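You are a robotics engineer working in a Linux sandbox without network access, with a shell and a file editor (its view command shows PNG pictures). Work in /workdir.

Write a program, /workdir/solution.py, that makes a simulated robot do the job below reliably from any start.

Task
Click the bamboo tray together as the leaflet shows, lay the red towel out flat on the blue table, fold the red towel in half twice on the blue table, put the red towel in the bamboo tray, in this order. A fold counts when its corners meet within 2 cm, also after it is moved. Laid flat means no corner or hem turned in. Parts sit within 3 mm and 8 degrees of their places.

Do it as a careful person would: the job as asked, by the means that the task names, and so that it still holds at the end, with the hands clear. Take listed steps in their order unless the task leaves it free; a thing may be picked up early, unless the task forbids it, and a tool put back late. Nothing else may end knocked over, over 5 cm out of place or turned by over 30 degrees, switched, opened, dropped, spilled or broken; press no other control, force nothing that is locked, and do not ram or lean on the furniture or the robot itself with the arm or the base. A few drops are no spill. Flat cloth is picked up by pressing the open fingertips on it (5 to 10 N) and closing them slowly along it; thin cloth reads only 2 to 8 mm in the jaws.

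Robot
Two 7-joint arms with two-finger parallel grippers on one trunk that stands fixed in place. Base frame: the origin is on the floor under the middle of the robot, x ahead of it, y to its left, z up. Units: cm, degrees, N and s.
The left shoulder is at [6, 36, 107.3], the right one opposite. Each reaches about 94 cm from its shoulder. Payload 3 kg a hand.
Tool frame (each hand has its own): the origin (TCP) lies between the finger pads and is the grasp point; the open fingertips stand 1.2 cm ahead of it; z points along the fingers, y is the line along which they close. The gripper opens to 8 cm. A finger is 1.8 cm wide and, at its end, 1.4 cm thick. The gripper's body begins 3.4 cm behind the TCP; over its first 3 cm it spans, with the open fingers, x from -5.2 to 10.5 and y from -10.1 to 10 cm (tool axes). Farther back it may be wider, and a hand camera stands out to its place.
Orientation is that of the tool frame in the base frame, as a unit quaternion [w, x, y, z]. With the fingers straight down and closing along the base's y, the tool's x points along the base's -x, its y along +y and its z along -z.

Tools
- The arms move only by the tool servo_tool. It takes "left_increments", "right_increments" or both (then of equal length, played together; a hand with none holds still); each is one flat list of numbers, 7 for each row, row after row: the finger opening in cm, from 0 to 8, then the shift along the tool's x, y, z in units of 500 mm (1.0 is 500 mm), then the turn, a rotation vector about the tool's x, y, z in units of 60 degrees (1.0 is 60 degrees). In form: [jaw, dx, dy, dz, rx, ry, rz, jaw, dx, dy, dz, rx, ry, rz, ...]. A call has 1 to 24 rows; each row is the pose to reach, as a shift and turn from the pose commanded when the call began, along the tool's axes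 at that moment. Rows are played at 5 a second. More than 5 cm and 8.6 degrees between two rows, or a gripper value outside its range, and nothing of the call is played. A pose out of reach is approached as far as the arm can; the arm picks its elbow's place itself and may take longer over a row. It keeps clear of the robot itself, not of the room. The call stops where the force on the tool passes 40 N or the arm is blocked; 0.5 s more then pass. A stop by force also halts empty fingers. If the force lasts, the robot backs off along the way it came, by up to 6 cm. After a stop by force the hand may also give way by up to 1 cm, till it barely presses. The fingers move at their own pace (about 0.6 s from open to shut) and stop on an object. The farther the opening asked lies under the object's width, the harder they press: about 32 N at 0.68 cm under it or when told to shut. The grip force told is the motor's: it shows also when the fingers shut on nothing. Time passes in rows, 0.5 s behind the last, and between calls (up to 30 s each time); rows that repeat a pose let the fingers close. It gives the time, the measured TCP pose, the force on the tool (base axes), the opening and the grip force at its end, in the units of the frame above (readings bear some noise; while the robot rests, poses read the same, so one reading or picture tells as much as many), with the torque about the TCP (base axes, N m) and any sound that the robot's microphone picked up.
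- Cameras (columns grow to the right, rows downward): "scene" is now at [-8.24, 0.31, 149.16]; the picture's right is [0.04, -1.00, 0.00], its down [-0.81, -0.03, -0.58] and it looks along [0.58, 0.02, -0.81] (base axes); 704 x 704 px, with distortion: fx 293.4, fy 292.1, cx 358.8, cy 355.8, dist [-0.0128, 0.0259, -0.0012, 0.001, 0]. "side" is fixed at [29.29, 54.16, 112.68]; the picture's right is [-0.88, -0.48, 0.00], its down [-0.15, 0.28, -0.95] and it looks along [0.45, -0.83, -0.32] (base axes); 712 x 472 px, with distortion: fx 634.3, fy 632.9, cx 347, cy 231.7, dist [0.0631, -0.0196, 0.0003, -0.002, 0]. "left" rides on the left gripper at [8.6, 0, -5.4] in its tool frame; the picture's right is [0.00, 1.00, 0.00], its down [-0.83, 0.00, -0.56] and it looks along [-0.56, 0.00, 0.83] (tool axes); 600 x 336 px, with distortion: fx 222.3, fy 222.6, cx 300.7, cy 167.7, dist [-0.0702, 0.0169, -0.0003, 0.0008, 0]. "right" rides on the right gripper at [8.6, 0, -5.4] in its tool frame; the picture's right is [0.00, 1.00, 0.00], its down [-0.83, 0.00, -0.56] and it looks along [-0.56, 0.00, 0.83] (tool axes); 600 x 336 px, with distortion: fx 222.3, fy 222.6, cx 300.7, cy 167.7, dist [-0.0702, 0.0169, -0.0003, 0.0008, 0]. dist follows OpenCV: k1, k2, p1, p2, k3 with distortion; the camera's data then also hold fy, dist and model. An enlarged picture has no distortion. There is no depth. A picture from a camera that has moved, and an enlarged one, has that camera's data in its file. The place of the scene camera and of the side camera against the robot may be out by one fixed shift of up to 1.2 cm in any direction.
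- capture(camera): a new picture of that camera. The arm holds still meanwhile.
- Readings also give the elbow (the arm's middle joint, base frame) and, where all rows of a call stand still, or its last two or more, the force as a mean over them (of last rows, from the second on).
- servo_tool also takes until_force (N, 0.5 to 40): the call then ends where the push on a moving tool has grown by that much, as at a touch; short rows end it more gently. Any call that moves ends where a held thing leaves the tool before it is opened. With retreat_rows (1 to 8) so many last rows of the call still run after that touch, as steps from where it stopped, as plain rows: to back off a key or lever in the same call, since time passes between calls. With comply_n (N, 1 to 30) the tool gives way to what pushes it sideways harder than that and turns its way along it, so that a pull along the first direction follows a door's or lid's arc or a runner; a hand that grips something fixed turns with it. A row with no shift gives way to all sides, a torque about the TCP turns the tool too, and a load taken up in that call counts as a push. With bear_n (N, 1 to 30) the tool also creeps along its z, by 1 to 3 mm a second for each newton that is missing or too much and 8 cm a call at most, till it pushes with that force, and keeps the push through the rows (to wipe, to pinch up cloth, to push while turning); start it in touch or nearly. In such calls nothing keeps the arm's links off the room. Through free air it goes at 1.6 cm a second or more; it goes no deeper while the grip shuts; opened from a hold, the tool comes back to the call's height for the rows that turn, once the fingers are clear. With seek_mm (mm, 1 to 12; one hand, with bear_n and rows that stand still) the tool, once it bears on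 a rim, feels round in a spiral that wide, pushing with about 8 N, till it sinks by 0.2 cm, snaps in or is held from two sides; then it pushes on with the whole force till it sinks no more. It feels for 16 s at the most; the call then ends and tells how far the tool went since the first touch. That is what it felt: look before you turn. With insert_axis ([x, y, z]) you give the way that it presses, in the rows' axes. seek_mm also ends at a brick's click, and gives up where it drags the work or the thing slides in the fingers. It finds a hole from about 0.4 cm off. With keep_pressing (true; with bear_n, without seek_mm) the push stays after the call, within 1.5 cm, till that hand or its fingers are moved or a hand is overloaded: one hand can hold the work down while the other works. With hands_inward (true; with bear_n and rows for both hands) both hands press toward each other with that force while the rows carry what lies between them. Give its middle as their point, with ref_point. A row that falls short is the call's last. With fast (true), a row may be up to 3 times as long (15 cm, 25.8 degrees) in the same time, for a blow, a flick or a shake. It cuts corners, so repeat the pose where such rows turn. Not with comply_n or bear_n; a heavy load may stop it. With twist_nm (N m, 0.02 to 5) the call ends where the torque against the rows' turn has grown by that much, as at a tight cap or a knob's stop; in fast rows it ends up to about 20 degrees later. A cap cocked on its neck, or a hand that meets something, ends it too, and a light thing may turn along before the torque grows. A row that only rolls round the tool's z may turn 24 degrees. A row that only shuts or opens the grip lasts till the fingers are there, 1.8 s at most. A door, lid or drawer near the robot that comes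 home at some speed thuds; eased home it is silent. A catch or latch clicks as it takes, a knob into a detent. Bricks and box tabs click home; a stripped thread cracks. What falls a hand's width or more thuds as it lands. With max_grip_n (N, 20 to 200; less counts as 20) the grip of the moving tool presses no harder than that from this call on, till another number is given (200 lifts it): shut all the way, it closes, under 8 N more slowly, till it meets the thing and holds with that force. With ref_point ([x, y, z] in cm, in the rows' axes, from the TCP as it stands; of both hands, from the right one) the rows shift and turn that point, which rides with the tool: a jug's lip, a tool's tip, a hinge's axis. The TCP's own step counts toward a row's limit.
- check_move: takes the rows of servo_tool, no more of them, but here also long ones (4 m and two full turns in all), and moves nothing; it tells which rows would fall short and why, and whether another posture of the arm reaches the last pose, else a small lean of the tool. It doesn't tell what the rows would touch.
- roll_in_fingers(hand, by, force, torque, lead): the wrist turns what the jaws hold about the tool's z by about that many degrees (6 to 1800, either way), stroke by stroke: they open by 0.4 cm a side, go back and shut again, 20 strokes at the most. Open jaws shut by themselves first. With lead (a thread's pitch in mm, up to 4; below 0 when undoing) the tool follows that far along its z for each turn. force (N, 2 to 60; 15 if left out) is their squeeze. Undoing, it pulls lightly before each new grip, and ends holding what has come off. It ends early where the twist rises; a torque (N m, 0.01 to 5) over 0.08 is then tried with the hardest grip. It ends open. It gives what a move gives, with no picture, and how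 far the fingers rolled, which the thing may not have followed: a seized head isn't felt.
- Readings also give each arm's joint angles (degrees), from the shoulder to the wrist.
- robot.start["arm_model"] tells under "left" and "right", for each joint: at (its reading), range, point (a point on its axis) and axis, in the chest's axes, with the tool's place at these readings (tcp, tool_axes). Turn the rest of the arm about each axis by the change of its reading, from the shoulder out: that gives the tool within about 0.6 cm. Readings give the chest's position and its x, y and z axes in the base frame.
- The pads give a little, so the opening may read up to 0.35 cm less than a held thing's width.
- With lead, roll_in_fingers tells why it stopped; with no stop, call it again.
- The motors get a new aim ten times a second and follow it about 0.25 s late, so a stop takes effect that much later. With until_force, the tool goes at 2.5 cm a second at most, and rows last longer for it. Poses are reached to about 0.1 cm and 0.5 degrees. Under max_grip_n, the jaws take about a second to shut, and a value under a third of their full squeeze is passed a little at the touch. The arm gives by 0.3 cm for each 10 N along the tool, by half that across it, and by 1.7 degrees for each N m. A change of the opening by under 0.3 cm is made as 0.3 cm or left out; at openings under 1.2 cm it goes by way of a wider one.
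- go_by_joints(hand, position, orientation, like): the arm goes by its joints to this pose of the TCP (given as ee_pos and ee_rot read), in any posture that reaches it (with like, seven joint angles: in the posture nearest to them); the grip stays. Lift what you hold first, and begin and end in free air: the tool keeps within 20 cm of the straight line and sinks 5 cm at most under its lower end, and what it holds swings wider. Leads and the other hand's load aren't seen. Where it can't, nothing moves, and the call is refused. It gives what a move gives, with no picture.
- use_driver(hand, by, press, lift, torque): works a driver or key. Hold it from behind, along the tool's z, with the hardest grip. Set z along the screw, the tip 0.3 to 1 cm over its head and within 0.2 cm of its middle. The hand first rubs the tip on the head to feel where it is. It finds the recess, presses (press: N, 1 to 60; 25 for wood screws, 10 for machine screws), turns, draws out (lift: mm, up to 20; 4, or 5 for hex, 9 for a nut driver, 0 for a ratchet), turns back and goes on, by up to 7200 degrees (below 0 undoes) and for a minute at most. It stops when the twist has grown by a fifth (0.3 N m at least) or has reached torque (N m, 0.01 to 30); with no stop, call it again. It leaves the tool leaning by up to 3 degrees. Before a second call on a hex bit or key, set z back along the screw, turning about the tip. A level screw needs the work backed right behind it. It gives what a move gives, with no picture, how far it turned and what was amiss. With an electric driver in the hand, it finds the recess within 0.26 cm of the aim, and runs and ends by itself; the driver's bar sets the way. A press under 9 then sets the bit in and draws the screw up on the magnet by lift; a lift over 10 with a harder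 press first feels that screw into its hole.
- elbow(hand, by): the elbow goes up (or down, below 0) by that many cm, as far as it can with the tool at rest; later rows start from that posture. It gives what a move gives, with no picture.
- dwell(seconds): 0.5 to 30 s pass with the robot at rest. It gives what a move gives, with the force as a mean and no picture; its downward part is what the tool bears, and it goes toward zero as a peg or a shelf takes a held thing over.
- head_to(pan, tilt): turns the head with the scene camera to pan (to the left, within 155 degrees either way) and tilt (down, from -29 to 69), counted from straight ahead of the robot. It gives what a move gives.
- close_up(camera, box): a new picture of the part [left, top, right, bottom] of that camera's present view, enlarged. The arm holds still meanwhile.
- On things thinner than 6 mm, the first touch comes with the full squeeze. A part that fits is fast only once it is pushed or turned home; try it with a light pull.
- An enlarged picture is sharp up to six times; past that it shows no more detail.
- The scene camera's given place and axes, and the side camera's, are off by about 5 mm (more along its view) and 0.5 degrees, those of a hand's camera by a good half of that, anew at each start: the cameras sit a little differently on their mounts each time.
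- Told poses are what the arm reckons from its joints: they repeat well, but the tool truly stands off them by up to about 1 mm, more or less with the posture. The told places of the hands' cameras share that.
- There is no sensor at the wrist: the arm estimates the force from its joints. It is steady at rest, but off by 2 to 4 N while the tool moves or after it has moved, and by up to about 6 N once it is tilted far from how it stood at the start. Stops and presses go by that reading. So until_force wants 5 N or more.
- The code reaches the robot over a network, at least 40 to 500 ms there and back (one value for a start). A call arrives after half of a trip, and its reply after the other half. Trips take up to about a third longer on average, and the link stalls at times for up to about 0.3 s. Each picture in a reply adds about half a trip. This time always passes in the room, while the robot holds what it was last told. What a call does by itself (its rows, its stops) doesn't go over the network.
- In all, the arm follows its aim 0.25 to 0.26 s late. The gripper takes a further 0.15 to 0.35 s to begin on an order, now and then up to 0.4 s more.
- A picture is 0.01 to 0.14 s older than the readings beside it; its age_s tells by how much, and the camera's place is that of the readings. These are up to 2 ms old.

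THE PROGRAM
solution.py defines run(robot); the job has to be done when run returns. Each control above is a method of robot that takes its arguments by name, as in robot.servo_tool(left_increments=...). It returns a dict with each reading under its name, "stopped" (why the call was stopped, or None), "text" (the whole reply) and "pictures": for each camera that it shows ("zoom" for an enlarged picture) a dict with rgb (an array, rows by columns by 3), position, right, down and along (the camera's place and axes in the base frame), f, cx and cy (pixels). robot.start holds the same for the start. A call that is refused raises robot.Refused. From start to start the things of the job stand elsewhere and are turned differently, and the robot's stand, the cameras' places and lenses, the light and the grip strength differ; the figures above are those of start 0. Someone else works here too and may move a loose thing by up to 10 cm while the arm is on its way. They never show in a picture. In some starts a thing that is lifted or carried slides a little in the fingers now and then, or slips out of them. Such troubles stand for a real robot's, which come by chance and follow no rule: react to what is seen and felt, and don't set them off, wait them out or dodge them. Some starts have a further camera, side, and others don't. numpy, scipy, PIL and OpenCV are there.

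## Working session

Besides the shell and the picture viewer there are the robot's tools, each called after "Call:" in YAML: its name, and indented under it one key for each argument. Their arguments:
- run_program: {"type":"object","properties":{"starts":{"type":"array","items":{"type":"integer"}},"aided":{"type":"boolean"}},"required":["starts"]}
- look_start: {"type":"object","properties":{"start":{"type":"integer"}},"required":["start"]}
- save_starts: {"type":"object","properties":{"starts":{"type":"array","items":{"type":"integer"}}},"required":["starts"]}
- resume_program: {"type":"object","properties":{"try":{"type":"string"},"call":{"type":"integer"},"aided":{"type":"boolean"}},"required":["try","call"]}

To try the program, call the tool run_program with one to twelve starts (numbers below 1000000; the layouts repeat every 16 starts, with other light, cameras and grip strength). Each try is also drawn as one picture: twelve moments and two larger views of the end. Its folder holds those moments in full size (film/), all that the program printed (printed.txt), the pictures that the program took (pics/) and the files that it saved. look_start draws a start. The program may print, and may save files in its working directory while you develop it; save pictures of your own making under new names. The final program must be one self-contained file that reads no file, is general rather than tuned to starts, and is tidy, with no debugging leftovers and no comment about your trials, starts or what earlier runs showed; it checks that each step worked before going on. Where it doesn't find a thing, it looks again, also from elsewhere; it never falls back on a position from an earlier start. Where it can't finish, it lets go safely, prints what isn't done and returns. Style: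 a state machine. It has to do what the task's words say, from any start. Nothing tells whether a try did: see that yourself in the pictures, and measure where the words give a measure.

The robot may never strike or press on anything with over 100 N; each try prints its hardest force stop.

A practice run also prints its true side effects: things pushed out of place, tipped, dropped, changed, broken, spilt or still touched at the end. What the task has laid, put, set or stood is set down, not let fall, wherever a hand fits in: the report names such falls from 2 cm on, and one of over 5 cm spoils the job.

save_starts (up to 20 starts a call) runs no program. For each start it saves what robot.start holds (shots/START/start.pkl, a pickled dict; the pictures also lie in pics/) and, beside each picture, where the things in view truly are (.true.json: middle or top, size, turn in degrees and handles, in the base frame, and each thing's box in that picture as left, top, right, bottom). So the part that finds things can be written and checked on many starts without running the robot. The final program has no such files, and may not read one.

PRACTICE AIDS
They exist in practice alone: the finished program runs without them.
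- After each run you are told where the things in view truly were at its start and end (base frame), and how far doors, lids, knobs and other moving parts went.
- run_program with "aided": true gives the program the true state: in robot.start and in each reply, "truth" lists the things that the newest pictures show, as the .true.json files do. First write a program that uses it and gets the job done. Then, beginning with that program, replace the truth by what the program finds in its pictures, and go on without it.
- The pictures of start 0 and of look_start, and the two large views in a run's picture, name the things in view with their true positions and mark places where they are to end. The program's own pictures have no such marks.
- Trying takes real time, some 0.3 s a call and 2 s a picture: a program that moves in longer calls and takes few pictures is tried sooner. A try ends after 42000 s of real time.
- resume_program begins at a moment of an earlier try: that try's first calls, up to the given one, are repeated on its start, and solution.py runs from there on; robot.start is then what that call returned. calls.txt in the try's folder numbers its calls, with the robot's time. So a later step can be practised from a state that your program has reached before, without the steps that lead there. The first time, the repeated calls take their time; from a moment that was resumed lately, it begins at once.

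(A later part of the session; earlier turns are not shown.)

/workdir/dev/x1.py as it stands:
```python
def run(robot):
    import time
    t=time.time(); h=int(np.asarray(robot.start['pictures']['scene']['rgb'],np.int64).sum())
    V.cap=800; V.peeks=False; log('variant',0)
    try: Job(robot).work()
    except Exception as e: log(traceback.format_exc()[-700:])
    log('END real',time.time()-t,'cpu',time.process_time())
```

View /workdir/dev/stages.png

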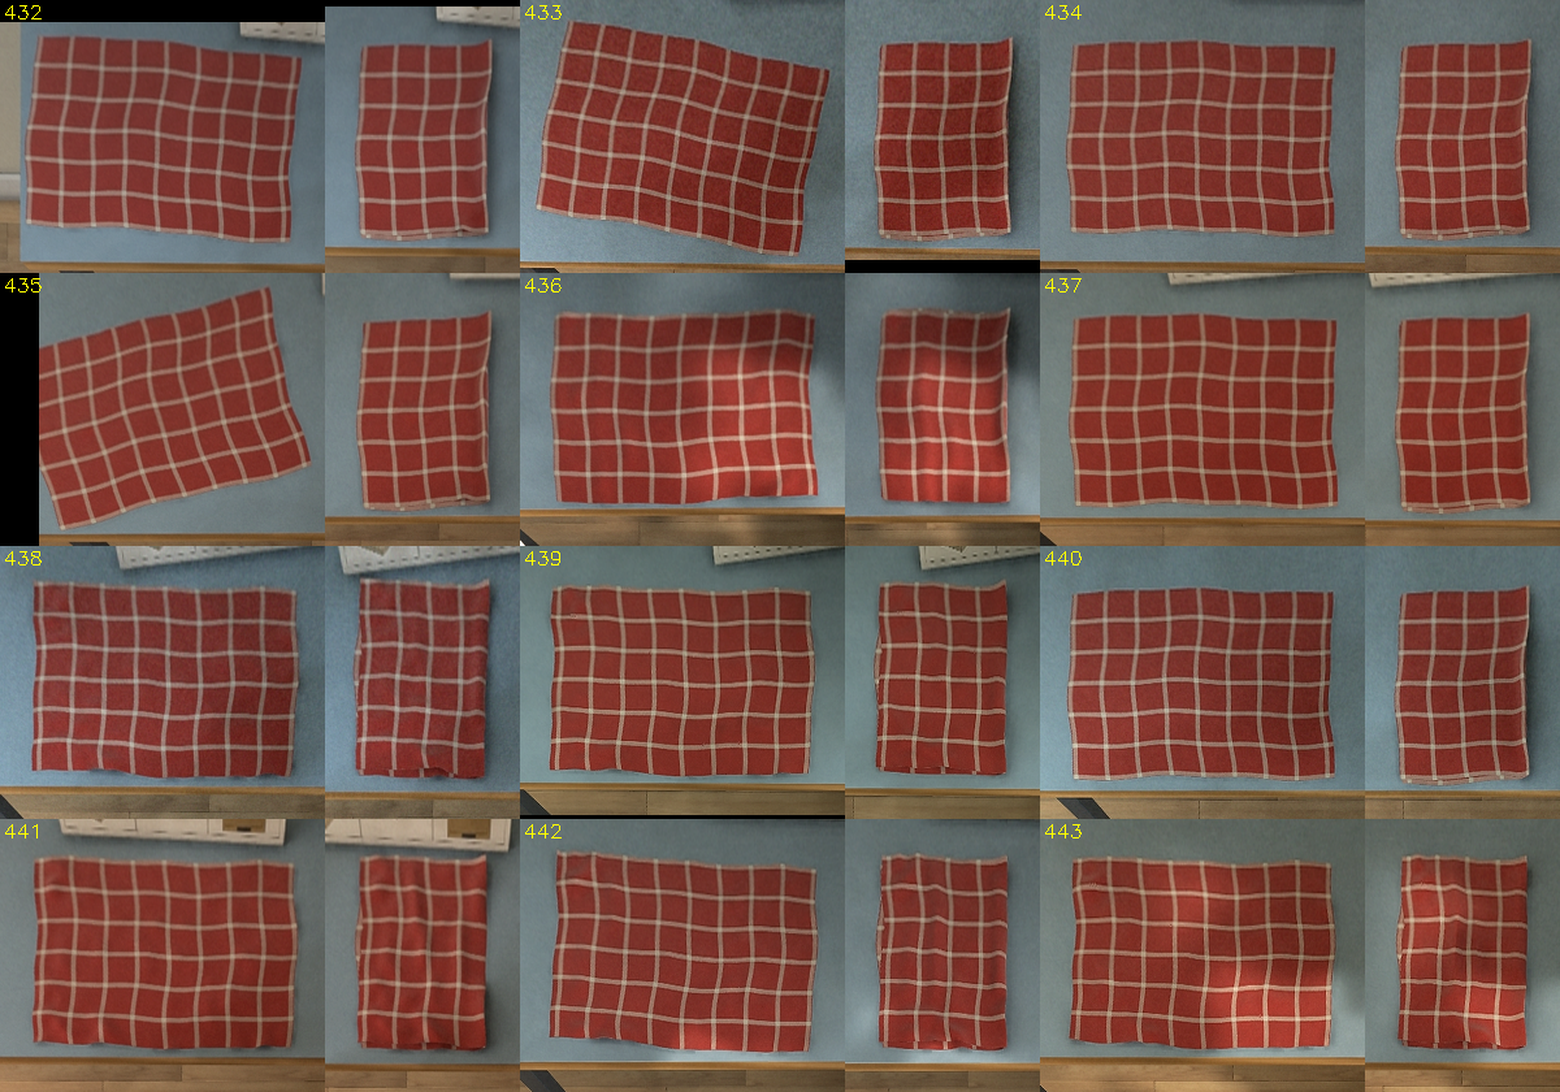

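```bash
cd /workdir/dev; python3 - <<'EOF'
from PIL import Image
import numpy as np, cv2
T=[]
for s,n in ((438,378),(441,242),(436,574),(435,216)):
    im=np.array(Image.open(f'../runs/050_start{s}/pics/{n}_zoom.png').convert('RGB'))
    l=np.log(cv2.GaussianBlur(im.astype('f'),(0,0),1)+2); red=cv2.morphologyEx(((l[...,0]-l[...,1])-(l[...,1]-l[...,2])>0.42).astype('u1'),cv2.MORPH_OPEN,np.ones((5,5)))
    r,c=np.nonzero(red); t=im[max(0,r.min()-15):r.max()+15,max(0,c.min()-15):c.max()+15]
    t=np.clip(t*(120/np.percentile(t,60)),0,255).astype('u1'); t=cv2.resize(t,(780,460),interpolation=cv2.INTER_CUBIC); cv2.putText(t,str(s),(4,18),0,0.6,(255,255,0),2); T.append(t)
Image.fromarray(np.vstack([np.hstack(T[:2]),np.hstack(T[2:])])).save('m.png')
EOF
```

```text
(no output)
```

View /workdir/dev/m.png

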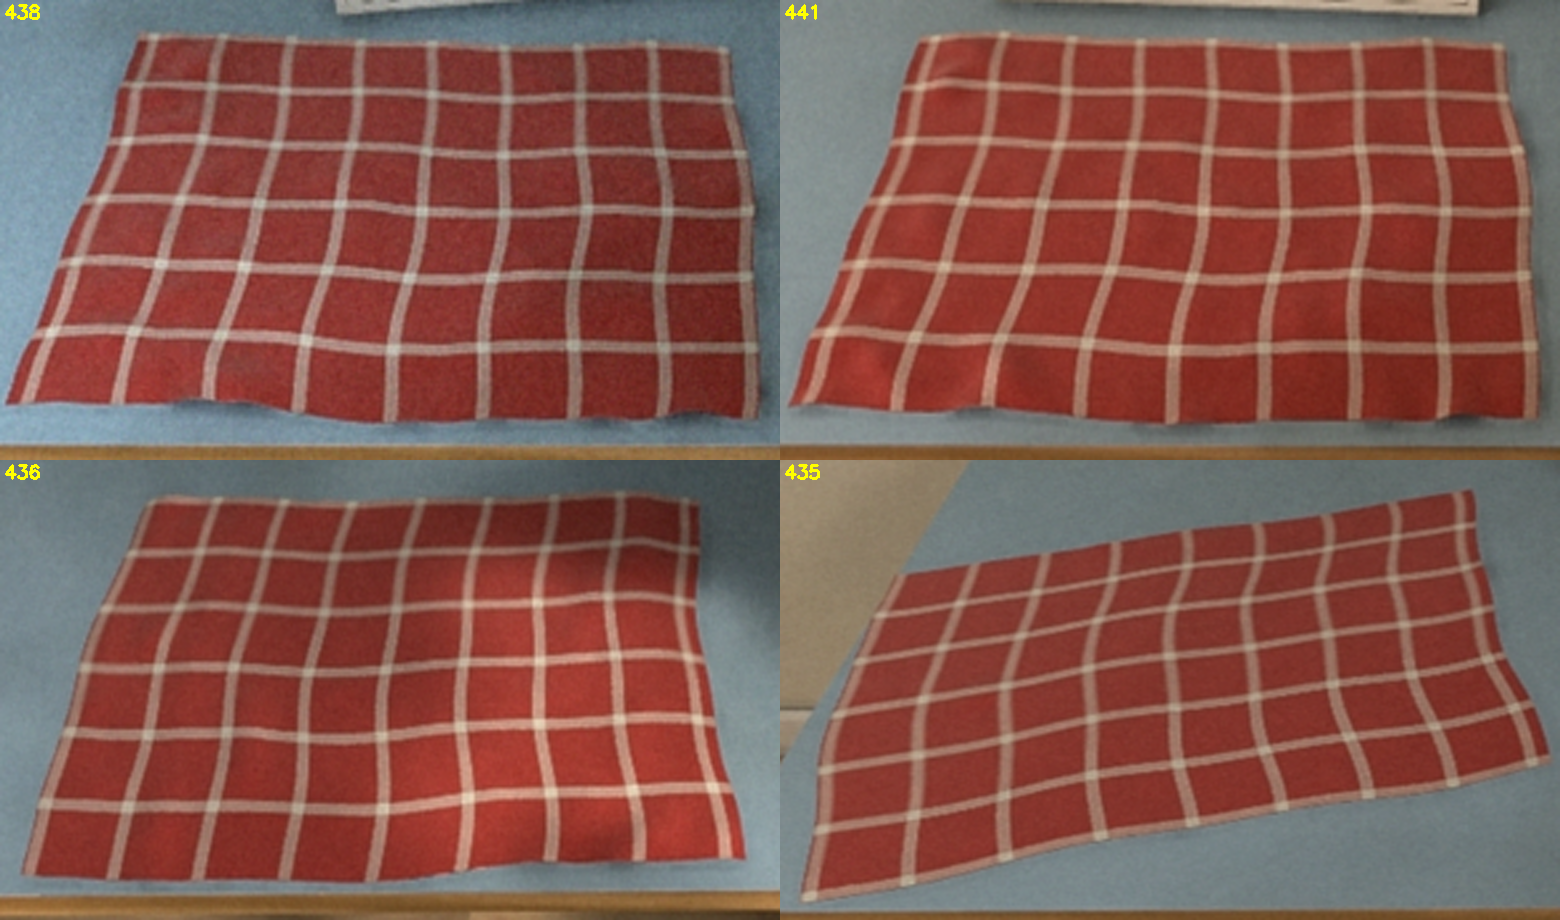

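```bash
cd /workdir; cp solution.py final_050.py; cmp final_050.py runs/050_start436/solution.py && echo same; python3 dev/build.py x1.py
```

```text
same
```

Call:
run_program:
  starts: [436,439,442,444,445,446,447,452,454,455,458,459]
  aided: true

```text
start 436: the program ran to its end; ended at 880 s after 399 calls; force stops 0; side effects: none; picture: runs/051_start436/film.png
truly, at the start (base frame, cm): bamboo tray middle [60.2, -40.1, 75.7], turned 30.0 degrees; back board middle [67.3, -5.2, 76.6], turned -83.0 degrees; name block middle [72.2, -3.0, 76.1], turned -103.0 degrees; black side rail middle [46.3, -0.1, 74.8], turned -93.0 degrees; black side rail middle [57.2, -9.5, 74.8], turned 180.0 degrees; red towel middle [59.0, 20.1, 75.9], its own corners [[49.6, 30.2, 76.2], [51.1, 10.4, 74.1], [70.0, 12.7, 74.5], [70.1, 26.8, 74.1]], 23% lying open; blue table top [71.5, 0.0, 74.0], turned -90.0 degrees; bamboo tray top [60.2, -40.1, 74.6], turned 30.0 degrees
truly, at the end (base frame, cm): bamboo tray middle [50.0, -28.6, 75.7], turned 0.0 degrees; back board middle [50.0, -13.2, 77.2], turned 179.0 degrees; name block middle [50.0, -44.0, 76.7], turned -180.0 degrees; black side rail middle [38.3, -28.6, 78.2], turned 180.0 degrees; black side rail middle [61.7, -28.6, 78.2], turned 180.0 degrees; red towel middle [48.7, -28.5, 75.1], its own corners [[39.9, -16.7, 75.0], [40.9, -16.6, 75.3], [40.2, -17.4, 75.4], [40.1, -17.1, 75.1]], 27% lying open; blue table top [71.5, 0.0, 74.0], turned -90.0 degrees; bamboo tray top [50.0, -28.6, 74.6], turned 0.0 degrees
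pick: what the hand held has slipped out of it
insert: the block has not gone down into its slot
recover: what the hand held has slipped out of it
align: what the hand held has slipped out of it
stand_up: what the hand held has slipped out of it
insert: the rail has not clicked home

start 439: the program ran to its end; ended at 684 s after 291 calls; force stops 0; side effects: none; picture: runs/051_start439/film.png
truly, at the start (base frame, cm): bamboo tray middle [56.5, -39.9, 75.7], turned 6.0 degrees; back board middle [71.9, -5.4, 76.6], turned -70.0 degrees; name block middle [62.8, -3.0, 76.1], turned 10.0 degrees; black side rail middle [57.9, -12.3, 74.8], turned -43.0 degrees; black side rail middle [48.9, 0.1, 74.8], turned -88.0 degrees; red towel middle [59.0, 15.1, 75.9], its own corners [[49.6, 25.2, 76.2], [51.1, 5.4, 74.1], [70.0, 7.7, 74.5], [70.1, 21.8, 74.1]], 23% lying open; blue table top [71.5, -5.0, 74.0], turned -90.0 degrees; bamboo tray top [56.5, -39.9, 74.6], turned 6.0 degrees
truly, at the end (base frame, cm): bamboo tray middle [50.1, -27.2, 75.7], turned -1.0 degrees; back board middle [50.3, -11.8, 77.2], turned 180.0 degrees; name block middle [49.8, -42.6, 76.7], turned 0.0 degrees; black side rail middle [61.8, -27.3, 78.2], turned -1.0 degrees; black side rail middle [38.4, -27.0, 78.2], turned 179.0 degrees; red towel middle [48.1, -27.4, 75.1], its own corners [[39.3, -15.8, 75.5], [40.3, -15.7, 75.5], [40.0, -15.9, 75.4], [39.8, -16.3, 75.4]], 26% lying open; blue table top [71.5, -5.0, 74.0], turned -90.0 degrees; bamboo tray top [50.1, -27.2, 74.6], turned -1.0 degrees
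pick: what the hand held has slipped out of it

start 442: the program ran to its end; ended at 631 s after 278 calls; force stops 0; side effects: none; picture: runs/051_start442/film.png
truly, at the start (base frame, cm): bamboo tray middle [61.8, -47.8, 75.7], turned 172.0 degrees; back board middle [72.8, -8.7, 76.6], turned -81.0 degrees; name block middle [80.6, -15.3, 76.1], turned 27.0 degrees; black side rail middle [53.4, -20.7, 74.8], turned -115.0 degrees; black side rail middle [58.3, -5.4, 74.8], turned 95.0 degrees; red towel middle [64.0, 10.1, 75.9], its own corners [[54.6, 20.2, 76.2], [56.1, 0.4, 74.1], [75.0, 2.7, 74.5], [75.1, 16.8, 74.1]], 23% lying open; blue table top [76.5, -10.0, 74.0], turned -90.0 degrees; bamboo tray top [61.8, -47.8, 74.6], turned 172.0 degrees
truly, at the end (base frame, cm): bamboo tray middle [54.8, -24.7, 75.7], turned -179.0 degrees; back board middle [55.1, -40.1, 77.2], turned -179.0 degrees; name block middle [54.6, -9.3, 76.7], turned 0.0 degrees; black side rail middle [66.5, -24.5, 78.2], turned -179.0 degrees; black side rail middle [43.1, -24.9, 78.2], turned 1.0 degrees; red towel middle [53.7, -24.6, 75.1], its own corners [[44.7, -13.1, 74.7], [45.0, -13.0, 75.3], [44.8, -13.4, 75.2], [44.7, -13.8, 74.9]], 27% lying open; blue table top [76.5, -10.0, 74.0], turned -90.0 degrees; bamboo tray top [54.8, -24.7, 74.6], turned -179.0 degrees

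start 444: the program ran to its end; ended at 519 s after 257 calls; force stops 0; side effects: none; picture: runs/051_start444/film.png
truly, at the start (base frame, cm): bamboo tray middle [65.8, -38.8, 75.7], turned 168.0 degrees; back board middle [78.6, -11.7, 76.6], turned -56.0 degrees; name block middle [48.2, 6.2, 76.1], turned -33.0 degrees; black side rail middle [64.0, 1.1, 74.8], turned 69.0 degrees; black side rail middle [62.1, -9.8, 74.8], turned -104.0 degrees; red towel middle [65.4, 23.8, 74.2], its own corners [[56.3, -5.3, 74.1], [89.8, 4.9, 74.1], [74.6, 52.5, 74.1], [40.9, 41.7, 74.1]], 100% lying open; blue table top [76.5, 0.0, 74.0], turned -90.0 degrees; bamboo tray top [65.8, -38.8, 74.6], turned 168.0 degrees
truly, at the end (base frame, cm): bamboo tray middle [55.3, -24.1, 75.7], turned -179.0 degrees; back board middle [55.5, -39.5, 77.2], turned 1.0 degrees; name block middle [55.1, -8.8, 76.7], turned 0.0 degrees; black side rail middle [67.0, -24.0, 78.2], turned 1.0 degrees; black side rail middle [43.6, -24.2, 78.2], turned -179.0 degrees; red towel middle [52.9, -23.7, 75.1], its own corners [[44.2, -12.3, 76.1], [44.6, -12.0, 75.1], [44.2, -12.4, 75.0], [45.3, -12.3, 75.5]], 26% lying open; blue table top [76.5, 0.0, 74.0], turned -90.0 degrees; bamboo tray top [55.3, -24.1, 74.6], turned -179.0 degrees

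start 445: the program ran to its end; ended at 584 s after 303 calls; force stops 0; side effects: none; picture: runs/051_start445/film.png
truly, at the start (base frame, cm): bamboo tray middle [68.3, -33.5, 75.7], turned -17.0 degrees; back board middle [77.5, -0.6, 76.6], turned -86.0 degrees; name block middle [74.1, 3.6, 76.1], turned 92.0 degrees; black side rail middle [56.3, 10.6, 74.8], turned -84.0 degrees; black side rail middle [56.9, -6.3, 74.8], turned -111.0 degrees; red towel middle [64.0, 25.1, 75.9], its own corners [[54.6, 35.2, 76.2], [56.1, 15.4, 74.1], [75.0, 17.8, 74.5], [75.1, 31.8, 74.1]], 23% lying open; blue table top [76.5, 5.0, 74.0], turned -90.0 degrees; bamboo tray top [68.3, -33.5, 74.6], turned -17.0 degrees; leaflet middle [90.5, 8.6, 87.3], turned -91.0 degrees
truly, at the end (base frame, cm): bamboo tray middle [54.8, -25.0, 75.7], turned 0.0 degrees; back board middle [55.0, -9.6, 77.2], turned 0.0 degrees; name block middle [54.8, -40.4, 76.7], turned 0.0 degrees; black side rail middle [66.5, -25.1, 78.2], turned 180.0 degrees; black side rail middle [43.1, -25.0, 78.2], turned 180.0 degrees; red towel middle [53.9, -25.1, 75.1], its own corners [[45.4, -13.0, 74.7], [46.1, -12.9, 75.4], [45.3, -13.7, 75.2], [45.6, -13.7, 74.9]], 26% lying open; blue table top [76.5, 5.0, 74.0], turned -90.0 degrees; bamboo tray top [54.8, -25.0, 74.6], turned 0.0 degrees
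pick: the fingers do not get down round the rail

start 446: the program ran to its end; ended at 665 s after 320 calls; force stops 0; side effects: none; picture: runs/051_start446/film.png
truly, at the start (base frame, cm): bamboo tray middle [75.2, -42.1, 75.7], turned 173.0 degrees; back board middle [83.8, -10.7, 76.6], turned -94.0 degrees; name block middle [72.6, -15.4, 76.1], turned 92.0 degrees; black side rail middle [58.5, -4.8, 74.8], turned 95.0 degrees; black side rail middle [61.2, -18.7, 74.8], turned -97.0 degrees; red towel middle [66.2, 19.3, 74.1], its own corners [[42.5, 3.4, 69.2], [71.2, -10.8, 74.1], [92.2, 34.5, 74.1], [59.8, 49.0, 74.1]], 100% lying open; blue table top [81.5, -5.0, 74.0], turned -90.0 degrees; bamboo tray top [75.2, -42.1, 74.6], turned 173.0 degrees
truly, at the end (base frame, cm): bamboo tray middle [59.7, -22.1, 75.7], turned -179.0 degrees; back board middle [59.8, -37.5, 77.2], turned -179.0 degrees; name block middle [59.4, -6.7, 76.7], turned -179.0 degrees; black side rail middle [71.3, -22.0, 78.2], turned 1.0 degrees; black side rail middle [48.0, -22.3, 78.2], turned -179.0 degrees; red towel middle [58.4, -22.0, 75.1], its own corners [[49.3, -10.9, 75.0], [49.4, -10.6, 74.9], [49.4, -10.6, 74.7], [50.2, -10.5, 75.2]], 26% lying open; blue table top [81.5, -5.0, 74.0], turned -90.0 degrees; bamboo tray top [59.7, -22.1, 74.6], turned -179.0 degrees
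insert: the block has not gone down into its slot
pick: what the hand held has slipped out of it

start 447: the program ran to its end; ended at 635 s after 318 calls; force stops 0; side effects: none; picture: runs/051_start447/film.png
truly, at the start (base frame, cm): bamboo tray middle [67.3, -50.4, 75.7], turned -105.0 degrees; back board middle [76.5, -15.4, 76.6], turned -115.0 degrees; name block middle [62.4, -28.2, 76.1], turned 123.0 degrees; black side rail middle [52.8, -10.1, 74.8], turned 79.0 degrees; black side rail middle [48.9, -25.7, 74.8], turned 131.0 degrees; red towel middle [64.0, 5.1, 75.9], its own corners [[54.6, 15.2, 76.2], [56.1, -4.6, 74.1], [75.0, -2.3, 74.5], [75.1, 11.8, 74.1]], 23% lying open; blue table top [76.5, -15.0, 74.0], turned -90.0 degrees; bamboo tray top [67.3, -50.4, 74.6], turned -105.0 degrees
truly, at the end (base frame, cm): bamboo tray middle [54.8, -24.0, 75.7], turned -179.0 degrees; back board middle [55.2, -39.4, 77.2], turned -178.0 degrees; name block middle [54.5, -8.6, 76.7], turned -179.0 degrees; black side rail middle [43.1, -24.2, 78.2], turned -178.0 degrees; black side rail middle [66.5, -23.7, 78.2], turned 1.0 degrees; red towel middle [53.6, -24.1, 75.0], its own corners [[44.7, -12.4, 74.7], [45.0, -12.4, 75.2], [44.9, -13.0, 75.1], [44.6, -13.0, 74.8]], 27% lying open; blue table top [76.5, -15.0, 74.0], turned -90.0 degrees; bamboo tray top [54.8, -24.0, 74.6], turned -179.0 degrees
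insert: the board has not gone down into its slot

start 452: the program ran to its end; ended at 607 s after 286 calls; force stops 0; side effects: none; picture: runs/051_start452/film.png
truly, at the start (base frame, cm): bamboo tray middle [60.2, -40.1, 75.7], turned 30.0 degrees; back board middle [67.3, -5.2, 76.6], turned -83.0 degrees; name block middle [72.2, -3.0, 76.1], turned -103.0 degrees; black side rail middle [46.3, -0.1, 74.8], turned -93.0 degrees; black side rail middle [57.2, -9.5, 74.8], turned 180.0 degrees; red towel middle [59.0, 20.1, 75.9], its own corners [[49.6, 30.2, 76.2], [51.1, 10.4, 74.1], [70.0, 12.7, 74.5], [70.1, 26.8, 74.1]], 23% lying open; blue table top [71.5, 0.0, 74.0], turned -90.0 degrees; bamboo tray top [60.2, -40.1, 74.6], turned 30.0 degrees; leaflet middle [92.3, 0.7, 87.3], turned -95.0 degrees
truly, at the end (base frame, cm): bamboo tray middle [50.0, -27.3, 75.7], turned 0.0 degrees; back board middle [50.1, -11.9, 77.2], turned 180.0 degrees; name block middle [49.9, -42.7, 76.7], turned -180.0 degrees; black side rail middle [38.3, -27.2, 78.2], turned 179.0 degrees; black side rail middle [61.7, -27.4, 78.2], turned 0.0 degrees; red towel middle [48.3, -27.2, 75.1], its own corners [[39.1, -15.6, 74.7], [40.3, -15.1, 75.3], [40.4, -15.8, 75.1], [39.9, -16.4, 74.9]], 26% lying open; blue table top [71.5, 0.0, 74.0], turned -90.0 degrees; bamboo tray top [50.0, -27.3, 74.6], turned 0.0 degrees

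start 454: the program ran to its end; ended at 633 s after 307 calls; force stops 0; side effects: none; picture: runs/051_start454/film.png
truly, at the start (base frame, cm): bamboo tray middle [71.5, -47.8, 75.7], turned 87.0 degrees; back board middle [75.6, -14.5, 76.6], turned -64.0 degrees; name block middle [59.4, -23.1, 76.1], turned -168.0 degrees; black side rail middle [68.0, 1.6, 74.8], turned -95.0 degrees; black side rail middle [59.7, -13.1, 74.8], turned 65.0 degrees; red towel middle [64.0, 15.1, 75.9], its own corners [[54.6, 25.2, 76.2], [56.1, 5.4, 74.1], [75.0, 7.8, 74.5], [75.1, 21.8, 74.1]], 23% lying open; blue table top [76.5, -5.0, 74.0], turned -90.0 degrees; bamboo tray top [71.5, -47.8, 74.6], turned 87.0 degrees
truly, at the end (base frame, cm): bamboo tray middle [54.8, -24.1, 75.7], turned -1.0 degrees; back board middle [55.1, -8.7, 77.2], turned 179.0 degrees; name block middle [54.6, -39.5, 76.7], turned 179.0 degrees; black side rail middle [43.1, -23.9, 78.2], turned -1.0 degrees; black side rail middle [66.5, -24.3, 78.2], turned 179.0 degrees; red towel middle [53.4, -23.9, 75.0], its own corners [[44.9, -11.9, 74.7], [45.2, -12.0, 75.1], [45.0, -12.4, 75.0], [45.0, -12.5, 74.9]], 26% lying open; blue table top [76.5, -5.0, 74.0], turned -90.0 degrees; bamboo tray top [54.8, -24.1, 74.6], turned -1.0 degrees
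align: what the hand held has slipped out of it

start 455: the program ran to its end; ended at 568 s after 284 calls; force stops 0; side effects: none; picture: runs/051_start455/film.png
truly, at the start (base frame, cm): bamboo tray middle [56.5, -39.9, 75.7], turned 6.0 degrees; back board middle [71.9, -5.4, 76.6], turned -70.0 degrees; name block middle [62.8, -3.0, 76.1], turned 10.0 degrees; black side rail middle [57.9, -12.3, 74.8], turned -43.0 degrees; black side rail middle [48.9, 0.1, 74.8], turned -88.0 degrees; red towel middle [59.0, 15.1, 75.9], its own corners [[49.6, 25.2, 76.2], [51.1, 5.4, 74.1], [70.0, 7.7, 74.5], [70.1, 21.8, 74.1]], 23% lying open; blue table top [71.5, -5.0, 74.0], turned -90.0 degrees; bamboo tray top [56.5, -39.9, 74.6], turned 6.0 degrees; leaflet middle [89.6, -12.5, 87.3], turned -82.0 degrees
truly, at the end (base frame, cm): bamboo tray middle [49.9, -28.2, 75.7], turned 0.0 degrees; back board middle [50.1, -12.8, 77.2], turned 179.0 degrees; name block middle [49.8, -43.6, 76.7], turned 0.0 degrees; black side rail middle [61.6, -28.3, 78.2], turned 180.0 degrees; black side rail middle [38.2, -28.1, 78.2], turned 180.0 degrees; red towel middle [48.5, -28.1, 75.0], its own corners [[39.6, -16.2, 74.7], [40.4, -16.3, 75.2], [40.3, -16.6, 75.1], [40.1, -16.7, 74.9]], 26% lying open; blue table top [71.5, -5.0, 74.0], turned -90.0 degrees; bamboo tray top [49.9, -28.2, 74.6], turned 0.0 degrees

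start 458: the program ran to its end; ended at 904 s after 421 calls; force stops 0; side effects: none; picture: runs/051_start458/film.png
truly, at the start (base frame, cm): bamboo tray middle [61.8, -47.8, 75.7], turned 172.0 degrees; back board middle [72.8, -8.7, 76.6], turned -81.0 degrees; name block middle [80.6, -15.4, 76.1], turned 27.0 degrees; black side rail middle [53.4, -20.7, 74.8], turned -115.0 degrees; black side rail middle [58.3, -5.4, 74.8], turned 95.0 degrees; red towel middle [64.0, 10.0, 75.9], its own corners [[54.7, 20.1, 76.2], [56.1, 0.4, 74.1], [75.0, 2.7, 74.5], [75.1, 16.8, 74.1]], 23% lying open; bamboo tray top [61.8, -47.8, 74.6], turned 172.0 degrees
truly, at the end (base frame, cm): bamboo tray middle [55.1, -24.5, 75.7], turned -180.0 degrees; back board middle [55.2, -39.9, 77.2], turned -179.0 degrees; name block middle [54.9, -9.1, 76.7], turned -179.0 degrees; black side rail middle [66.8, -24.4, 78.2], turned -180.0 degrees; black side rail middle [43.4, -24.6, 78.2], turned 0.0 degrees; red towel middle [53.6, -24.5, 75.1], its own corners [[44.9, -12.6, 74.7], [45.7, -12.5, 75.1], [45.1, -13.2, 75.1], [45.1, -13.2, 74.9]], 27% lying open; blue table top [76.5, -10.0, 74.0], turned -90.0 degrees; bamboo tray top [55.1, -24.5, 74.6], turned -180.0 degrees
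align: what the hand held has slipped out of it
pick: the board is not squarely in the fingers
pick: the board is not squarely in the fingers
insert: the block has not gone down into its slot

start 459: the program ran to its end; ended at 606 s after 284 calls; force stops 0; side effects: none; picture: runs/051_start459/film.png
truly, at the start (base frame, cm): bamboo tray middle [62.7, -31.3, 75.7], turned 179.0 degrees; back board middle [76.5, 0.2, 76.6], turned -80.0 degrees; name block middle [84.3, -12.3, 76.1], turned 156.0 degrees; black side rail middle [63.3, -7.7, 74.8], turned -103.0 degrees; black side rail middle [58.7, 2.6, 74.8], turned -69.0 degrees; red towel middle [64.0, 20.0, 75.9], its own corners [[54.7, 30.1, 76.2], [56.1, 10.4, 74.1], [75.0, 12.7, 74.5], [75.1, 26.8, 74.1]], 23% lying open; blue table top [76.5, 0.0, 74.0], turned -90.0 degrees; bamboo tray top [62.7, -31.3, 74.6], turned 179.0 degrees
truly, at the end (base frame, cm): bamboo tray middle [54.8, -24.9, 75.7], turned -179.0 degrees; back board middle [55.0, -40.3, 77.2], turned -179.0 degrees; name block middle [54.6, -9.5, 76.7], turned -180.0 degrees; black side rail middle [66.5, -24.7, 78.2], turned -179.0 degrees; black side rail middle [43.1, -25.0, 78.2], turned -179.0 degrees; red towel middle [53.5, -24.7, 75.1], its own corners [[44.4, -12.9, 74.7], [45.5, -12.9, 75.5], [44.4, -13.8, 75.5], [44.8, -13.3, 74.9]], 26% lying open; blue table top [76.5, 0.0, 74.0], turned -90.0 degrees; bamboo tray top [54.8, -24.9, 74.6], turned -179.0 degrees
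```

```bash
cd /workdir; cp final_050.py solution.py; cd dev; python3 sumc.py 051 | cut -c1-400
```

```text
##### 452 L4 0 asm 0
 300.5 slips 0 troubles 0
  <34:0.24 20 21 17 16> 
  SPREAD O(51,21 w87 s16) p span 28.4 <37:0.72 35 41 31 31> DRAW_TO_EDGE <38:0.69 34 40 32 31> LAY_OUT c0.19/0.24 <39:1.00 47 34 49 35> DRAG <40:1.01 48 35 49 36> 
  FOLD p <41:0.52 25 36 24 35> g1.1 DRAW_TO_EDGE <42:0.52 25 36 24 34> g1.3 FOLD_AGAIN c0.3/0.3 <45:0.27 24 18 25 18> g1.4 DRAW_TO_EDGE <46:0.27 24 18 24 17> g1.6 STOW <50:0.27 24 18 24 17> g1.6 STOW c0.45/0.46 CHECK_STOWED <52:0.28 25 19 24 18> g1.4 FINAL  [1.4, 1.4, 0.7, 1.1, 1.4, 0.8] END 2782
##### 436 L4 0 asm 0
 577.0 slips 4 troubles 6
  <53:0.24 20 20 17 16> 
  SPREAD O(52,20 w86 s16) p span 28.3 <56:0.71 35 36 32 30> DRAW_TO_EDGE <57:0.69 34 37 32 30> LAY_OUT c0.2/0.17 <58:1.01 49 35 49 35> 
  FOLD p <59:0.52 25 36 24 35> g1.5 DRAW_TO_EDGE <60:0.52 25 36 24 35> g1.5 FOLD_AGAIN c0.26/0.29 <63:0.27 24 18 24 18> g1.3 DRAW_TO_EDGE <64:0.27 24 18 24 18> g1.5 STOW <68:0.27 24 18 25 18> g1.5 STOW c0.58/0.49 CHECK_STOWED <70:0.29 25 19 24 19> g1.1 FINAL  [1.0, 0.9, 1.1, 0.5, 1.0, 0.4] END 3816
##### 454 L6 0 asm 0
 349.7 slips 1 troubles 1
  <39:0.24 19 20 17 16> 
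  SPREAD O(57,15 w86 s16) p span 28.4 <42:0.69 35 34 35 32> DRAW_TO_EDGE <43:0.67 34 34 34 31> LAY_OUT c0.2/0.2 <44:1.01 49 35 49 35> 
  FOLD p <45:0.52 25 36 24 35> g0.9 DRAW_TO_EDGE <46:0.52 25 37 24 34> g1.0 FOLD_AGAIN c0.31/0.31 <49:0.27 24 18 24 18> g0.7 DRAW_TO_EDGE <50:0.27 24 18 24 17> g1.4 STOW <54:0.27 24 18 24 17> g1.4 STOW c0.58/0.58 CHECK_STOWED <56:0.28 25 20 25 19> g0.6 FINAL  [0.5, 0.6, 0.5, 0.6, 0.6, 0.1] END 2926
##### 455 L7 0 asm 0
 293.7 slips 0 troubles 0
  <38:0.23 20 20 17 16> 
  SPREAD O(52,15 w86 s16) p span 28.4 <41:0.71 35 35 34 32> DRAW_TO_EDGE <42:0.70 34 34 34 32> LAY_OUT c0.18/0.18 <43:1.01 49 34 49 34> 
  FOLD p <44:0.52 24 37 24 35> g0.9 DRAW_TO_EDGE <45:0.52 24 37 24 35> g0.8 FOLD_AGAIN c0.31/0.31 <48:0.27 24 18 24 18> g0.8 DRAW_TO_EDGE <49:0.27 24 18 24 17> g1.6 STOW <53:0.27 24 18 24 17> g1.6 STOW c0.49/0.47 CHECK_STOWED <55:0.28 25 19 24 19> g0.9 FINAL  [0.9, 0.9, 0.3, 0.7, 0.6, 0.3] END 2679
##### 439 L7 0 asm 0
 356.9 slips 1 troubles 1
  <37:0.23 20 21 17 16> 
  SPREAD O(52,15 w86 s16) p span 28.3 <40:0.73 35 38 33 32> DRAW_TO_EDGE <41:0.71 34 37 34 32> LAY_OUT c0.19/0.19 <42:1.00 49 34 48 35> 
  FOLD p <43:0.51 24 36 24 35> g1.0 DRAW_TO_EDGE <44:0.52 24 37 24 34> g1.0 FOLD_AGAIN c0.3/0.3 <47:0.27 24 18 25 17> g1.1 DRAW_TO_EDGE <48:0.26 24 18 24 17> g1.7 STOW <52:0.26 24 18 24 17> g1.7 STOW c0.46/0.46 CHECK_STOWED <54:0.27 25 18 24 18> g1.0 FINAL  [1.0, 0.7, 0.4, 0.7, 0.8, 0.4] END 3113
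##### 442 L10 0 asm 0
 315.4 slips 0 troubles 0
  <34:0.24 19 20 17 16> 
  SPREAD O(57,10 w86 s16) p span 28.4 <37:0.72 35 37 34 32> DRAW_TO_EDGE <38:0.71 34 37 34 32> LAY_OUT c0.21/0.21 <39:1.01 49 34 49 35> 
  FOLD p <40:0.52 25 37 24 35> g0.7 DRAW_TO_EDGE <41:0.52 24 37 24 35> g0.9 FOLD_AGAIN c0.33/0.33 <44:0.27 24 18 25 17> g0.8 DRAW_TO_EDGE <45:0.27 24 18 24 17> g1.7 STOW <49:0.27 24 18 24 17> g1.7 STOW c0.48/0.51 CHECK_STOWED <51:0.28 25 19 25 18> g0.9 FINAL  [0.7, 0.6, 0.5, 0.7, 0.9, 0.5] END 2924
##### 458 L10 0 asm 0
 607.0 slips 1 troubles 4
  <64:0.24 20 21 17 16> 
  SPREAD O(57,10 w86 s16) p span 28.3 <67:0.69 35 37 32 31> DRAW_TO_EDGE <68:0.68 34 35 33 31> LAY_OUT c0.19/0.19 <69:1.01 49 34 49 35> 
  FOLD p <70:0.52 25 36 24 35> g1.3 DRAW_TO_EDGE <71:0.52 25 37 24 35> g1.2 FOLD_AGAIN c0.29/0.31 <74:0.27 24 18 24 19> g0.9 DRAW_TO_EDGE <75:0.27 24 18 24 18> g1.5 STOW <79:0.27 24 18 24 18> g1.5 STOW c0.56/0.48 CHECK_STOWED <81:0.28 25 19 24 19> g0.9 FINAL  [0.9, 0.7, 0.9, 0.7, 0.9, 0.2] END 3852
##### 459 L11 0 asm 0
 317.5 slips 0 troubles 0
  <38:0.23 20 20 17 16> 
  SPREAD O(58,20 w86 s17) p span 25.0 <41:0.66 35 34 32 31> DRAW_TO_EDGE <42:0.65 34 34 32 31> LAY_OUT c0.2/0.27 <43:1.00 50 34 49 34> 
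  FOLD p <44:0.52 25 36 24 35> g1.5 DRAW_TO_EDGE <45:0.52 25 36 24 35> g1.6 FOLD_AGAIN c0.27/0.35 <48:0.27 24 18 24 19> g1.4 DRAW_TO_EDGE <49:0.27 24 18 24 18> g1.9 STOW <53:0.27 24 18 25 17> g1.9 STOW c0.59/0.51 CHECK_STOWED <55:0.29 24 19 24 19> g1.4 FINAL  [1.4, 1.2, 1.4, 0.6, 1.0, 0.9] END 2814
##### 444 L12 0 asm 0
 320.8 slips 0 troubles 0
  <40:1.03 50 35 50 35> DRAG <41:1.02 49 36 50 35> 
  FOLD p <42:0.51 24 36 25 35> g0.8 DRAW_TO_EDGE <43:0.50 25 34 25 33> g1.0 FOLD_AGAIN c0.31/0.29 <46:0.27 24 18 25 18> g1.0 DRAW_TO_EDGE <47:0.25 22 16 25 17> g1.0 STOW <51:0.25 22 16 25 17> g1.0 STOW c0.51/0.44 CHECK_STOWED <53:0.25 23 17 24 17> g1.3 FINAL  [1.1, 1.1, 0.6, 1.3, 0.9, 1.2] END 2173
##### 445 L13 0 asm 0
 316.6 slips 0 troubles 1
  <39:0.24 20 18 14 21> 
  SPREAD O(57,25 w86 s16) p span 28.2 <42:0.70 35 35 33 31> DRAW_TO_EDGE <43:0.68 34 35 33 32> LAY_OUT c0.2/0.2 <44:1.00 49 35 49 34> 
  FOLD p <45:0.52 24 37 24 35> g1.2 DRAW_TO_EDGE <46:0.52 24 37 24 34> g1.3 FOLD_AGAIN c0.32/0.32 <49:0.28 24 18 25 18> g1.1 DRAW_TO_EDGE <50:0.27 24 19 24 18> g1.8 STOW <54:0.28 24 19 25 18> g1.8 STOW c0.79/0.49 CHECK_STOWED <56:0.29 25 19 24 19> g1.1 FINAL  [1.0, 0.9, 1.1, 0.8, 1.1, 0.4] END 2730
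##### 446 L14 0 asm 0
 458.1 slips 1 troubles 2
  <50:1.02 49 34 50 35> DRAG <51:1.03 49 36 49 35> 
  FOLD p <52:0.52 24 36 25 35> g0.9 DRAW_TO_EDGE <53:0.50 25 34 25 33> g1.1 FOLD_AGAIN c0.3/0.3 <56:0.27 24 20 25 18> g0.7 DRAW_TO_EDGE <57:0.25 23 19 25 17> g1.1 STOW <61:0.25 23 19 25 17> g1.1 STOW c0.5/0.5 CHECK_STOWED <63:0.28 24 21 24 18> g1.0 FINAL  [0.3, 0.4, 0.2, 1.0, 0.9, 0.9] END 2611
##### 447 L15 0 asm 0
 355.4 slips 0 troubles 1
  <41:0.24 19 21 17 16> 
  SPREAD O(57,5 w86 s16) p span 28.3 <44:0.68 35 32 35 32> DRAW_TO_EDGE <45:0.66 34 32 35 31> LAY_OUT c0.2/0.2 <46:1.01 49 35 48 35> 
  FOLD p <47:0.51 25 36 24 35> g1.2 DRAW_TO_EDGE <48:0.52 24 37 24 35> g1.3 FOLD_AGAIN c0.31/0.33 <51:0.27 24 18 25 18> g0.9 DRAW_TO_EDGE <52:0.27 24 18 25 17> g1.4 STOW <56:0.27 24 18 25 17> g1.4 STOW c0.48/0.51 CHECK_STOWED <58:0.28 25 19 25 18> g0.8 FINAL  [0.6, 0.7, 0.6, 0.6, 0.8, 0.4] END 2869
```

```bash
cd /workdir; cmp solution.py final_050.py && echo "final in place"; ls runs/050_start442/film runs/050_start436/film; grep -n "" runs/050_start442/calls.txt | sed -n 40,135p | cut -d: -f2 | awk '{printf "%s:%s:%s ", $1,$2,substr($4,1,5)}'; echo; ls runs/050_start442/pics | grep png | tr '\n' ' '; grep -h -B6 "TROUBLE" runs/051_start{446,447,458,436}/log.txt | grep -E "TROUBLE|held|slid|swung|home|low |eased|sought" | cut -c1-230
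```

```text
final in place
runs/050_start436/film:
00_0s.png
01_36s.png
02_95s.png
03_139s.png
04_237s.png
05_332s.png
06_513s.png
07_712s.png
08_883s.png
09_1040s.png
10_1282s.png
11_1437s.png

runs/050_start442/film:
00_0s.png
01_23s.png
02_71s.png
03_104s.png
04_133s.png
05_170s.png
06_245s.png
07_309s.png
08_387s.png
09_484s.png
10_669s.png
11_764s.png
40:86.5:servo 41:89.1:servo 42:89.5:close 43:91.4:close 44:103.7:servo 45:104.9:dwell 46:105.3:close 47:107.7:servo 48:110.5:servo 49:112.1:servo 50:113.7:servo 51:116.9:servo 52:118.2:dwell 53:118.5:close 54:121.5:servo 55:122.8:dwell 56:123.0:close 57:125.3:servo 58:130.1:servo 59:133.5:servo 60:135.3:servo 61:137.7:servo 62:139.1:servo 63:141.9:servo 64:142.2:close 65:143.8:close 66:150.4:servo 67:151.7:dwell 68:152.0:close 69:154.4:servo 70:157.2:servo 71:158.6:servo 72:160.2:servo 73:165.2:servo 74:166.5:servo 75:169.5:servo 76:171.8:servo 77:173.9:servo 78:175.6:servo 79:176.8:servo 80:178.2:servo 81:179.8:servo 82:183.8:servo 83:187.8:servo 84:189.3:servo 85:190.7:servo 86:192.2:servo 87:196.7:servo 88:197.7:servo 89:203.3:go_by 90:204.3:servo 91:207.3:servo 92:213.6:go_by 93:214.0:close 94:217.9:servo 95:219.2:dwell 96:219.6:close 97:223.9:servo 98:225.2:dwell 99:225.5:close 100:229.4:servo 101:232.2:servo 102:233.6:servo 103:235.2:servo 104:238.4:servo 105:239.8:servo 106:242.8:servo 107:245.0:servo 108:247.0:servo 109:250.1:servo 110:251.5:servo 111:252.9:servo 112:254.4:servo 113:258.5:servo 114:262.6:servo 115:263.8:servo 116:265.3:servo 117:267.3:servo 118:270.5:servo 119:271.5:servo 120:277.2:go_by 121:278.2:servo 122:281.2:servo 123:286.4:go_by 124:286.7:close 125:290.3:servo 126:291.6:dwell 127:291.9:close 128:296.2:servo 129:297.5:dwell 130:297.8:close 131:300.3:servo 132:303.1:servo 133:304.5:servo 134:306.1:servo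 135:309.3:servo 
000_left.png 000_right.png 000_scene.png 000_side.png 003_scene.png 004_zoom.png 008_zoom.png 011_zoom.png 015_zoom.png 019_zoom.png 023_zoom.png 024_zoom.png 025_zoom.png 030_zoom.png 039_zoom.png 043_zoom.png 054_zoom.png 055_zoom.png 059_zoom.png 068_zoom.png 071_zoom.png 082_zoom.png 083_zoom.png 087_zoom.png 117_zoom.png 121_zoom.png 124_zoom.png 153_zoom.png 156_zoom.png 160_zoom.png 183_zoom.png 187_zoom.png 194_zoom.png 195_zoom.png 199_zoom.png 222_zoom.png 225_zoom.png 233_zoom.png 237_zoom.png 245_zoom.png 247_zoom.png 251_zoom.png 263_zoom.png 270_zoom.png 277_zoom.png 297_zoom.png 311_zoom.png 318_zoom.png 329_zoom.png 331_zoom.png 338_zoom.png 344_zoom.png 345_zoom.png 348_zoom.png 357_zoom.png 359_zoom.png 360_zoom.png 375_zoom.png  139.8   held 19 0.85 [-0.1   0.09  0.06 -0.  ] before err [ 0.06  0.11 -0.02] yaw 0.1 tilt 0/0.1 after err [ 0.15  0.2  -0.07] yaw 0.1 tilt 0/0.1
 139.8   low 0.93 [0.02 0.02 0.09] err [-0.22 -0.04 -0.07] yaw -0.2 tilt 0/0.0
 147.3   slid [-0.02 -0.02  0.01 -0.29 -0.48 -0.03] [2.8 0.2 0.1]
 150.7   swung [ 0.41 -0.   -0.3   0.01  0.11  0.25] [0.6 1.3 0.7]
 152.4   home [ 0.51 -0.04 -0.51 -0.   -0.    0.25] [-5.8  0.2 12. ]
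 152.4 TROUBLE the block has not gone down into its slot
 185.9      ! {} ['stopped in row 4 (right hand): the held thing left the tool; the commanded pose is now the measured one'] [('right', array([0.86, 0.45]))] [('right', [63.61, -41.81, 86.46], [-8, 23, 2, 121, -1, 36, -88])]
 185.9 TROUBLE what the hand held has slipped out of it
  77.2   held 13 0.89 [-0.05 -0.03  0.03  0.02] before err [ 0.07  0.01 -0.04] yaw 0.4 tilt 0/0.2 after err [ 0.13 -0.01 -0.07] yaw 0.4 tilt 0/0.2
  77.2   low 0.90 [-0.01  0.08  0.06] err [ 0.    0.03 -0.07] yaw 0.3 tilt 0/0.0
  84.0   slid [ 0.11  0.01 -0.06 -0.06  0.2   0.  ] [-2.   1.6  1.6]
  87.2   swung [ 0.43 -0.09 -0.31  0.19 -0.41 -0.18] [-3.6 -1.6  6.8]
  88.7   home [ 0.53 -0.04 -0.6   0.21 -0.25 -0.02] [-5.4 -2.2 10.5]
  88.7 TROUBLE the board has not gone down into its slot
  66.5      ! {} ['heard: thud', 'stopped in row 6 (right hand): the held thing left the tool; the commanded pose is now the measured one'] [] 
  66.5 TROUBLE what the hand held has slipped out of it
  92.8 TROUBLE the board is not squarely in the fingers
 145.7 TROUBLE the board is not squarely in the fingers
 368.1   held 42 0.83 [-0.08  0.09 -0.02  0.05] before err [ 0.12 -0.03  0.03] yaw -0.4 tilt 0/0.2 after err [0.19 0.06 0.08] yaw -0.4 tilt 0/0.2
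 368.1   low 0.91 [ 0.01 -0.    0.01] err [-0.11 -0.12 -0.07] yaw -0.1 tilt 0/0.0
 375.6   slid [ 0.02 -0.08  0.08 -0.05 -0.04  0.08] [ 1.2 -1.3  1. ]
 379.2   swung [ 0.26  0.1  -0.56 -0.    0.06 -0.15] [-1.1 -1.3  0.5]
 380.9   home [ 0.2   0.03 -0.84 -0.01 -0.05 -0.15] [-6.6  0.5 12.4]
 380.9 TROUBLE the block has not gone down into its slot
  60.0      ! {} ['stopped in row 4 (right hand): the held thing left the tool; the commanded pose is now the measured one'] [] 
  60.0 TROUBLE what the hand held has slipped out of it
 187.3   held 20 0.85 [-0.01  0.1  -0.08  0.05] before err [ 0.09  0.02 -0.01] yaw -0.2 tilt 0/0.5 after err [0.08 0.13 0.07] yaw -0.2 tilt 0/0.4
 187.3   low 0.92 [ 0.09  0.05 -0.01] err [ 0.11 -0.01 -0.07] yaw 0.0 tilt 0/0.0
 195.0   slid [-0.09  0.03 -0.01  0.27 -0.17  0.36] [2.7 1.  0.2]
 198.4   swung [ 0.46 -0.03 -0.25 -0.14  0.27 -0.34] [-0.8 -2.2  4.7]
 200.2   home [ 0.45 -0.01 -0.5  -0.16 -0.09 -0.34] [-3.9 -1.9 10.9]
 200.2 TROUBLE the block has not gone down into its slot
 207.2      ! {'until_force': 6} ['stopped in row 4 (right hand): the held thing left the tool; the commanded pose is now the measured one'] [] 
 207.2 TROUBLE what the hand held has slipped out of it
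 234.3      ! {} ['heard: thud', 'stopped in row 15 (right hand): the held thing left the tool; the commanded pose is now the measured one'] [] 
 234.3 TROUBLE what the hand held has slipped out of it
 258.7      ! {} ['heard: thud', 'stopped in row 7 (right hand): the held thing left the tool; the commanded pose is now the measured one'] [('right', array([23.96, 42.49]))] [('right', [59.75, -29.34, 84.56], [5, 20, 2, 129, -2, 
 258.7 TROUBLE what the hand held has slipped out of it
 410.1   held 37 0.51 [ 0.29  0.14 -1.18  3.34] before err [-0.03  0.23 -0.02] yaw 0.6 tilt 1/0.2 after err [0.39 0.09 1.14] yaw 0.6 tilt 1/3.3
 410.1   low 0.84 [-0.03 -0.02  0.06] err [ 0.12  0.03 -0.07] yaw -0.1 tilt 0/0.0
 414.4   eased [-0.16 -0.09 -2.09 -0.12  0.58 -0.16] [0.6 0.8 0.7]
 420.4   sought [ 0.26 -0.15 -1.13 -0.28 -0.54 -0.77] [-1.3  0.5  3.8] ['the right tool went since the first touch: [0.17, -0.28, -0.98]', 'stopped in row 3 (right hand): it sank and bears again, or is held from two sides; the com
 420.4 TROUBLE the rail has not clicked home
```

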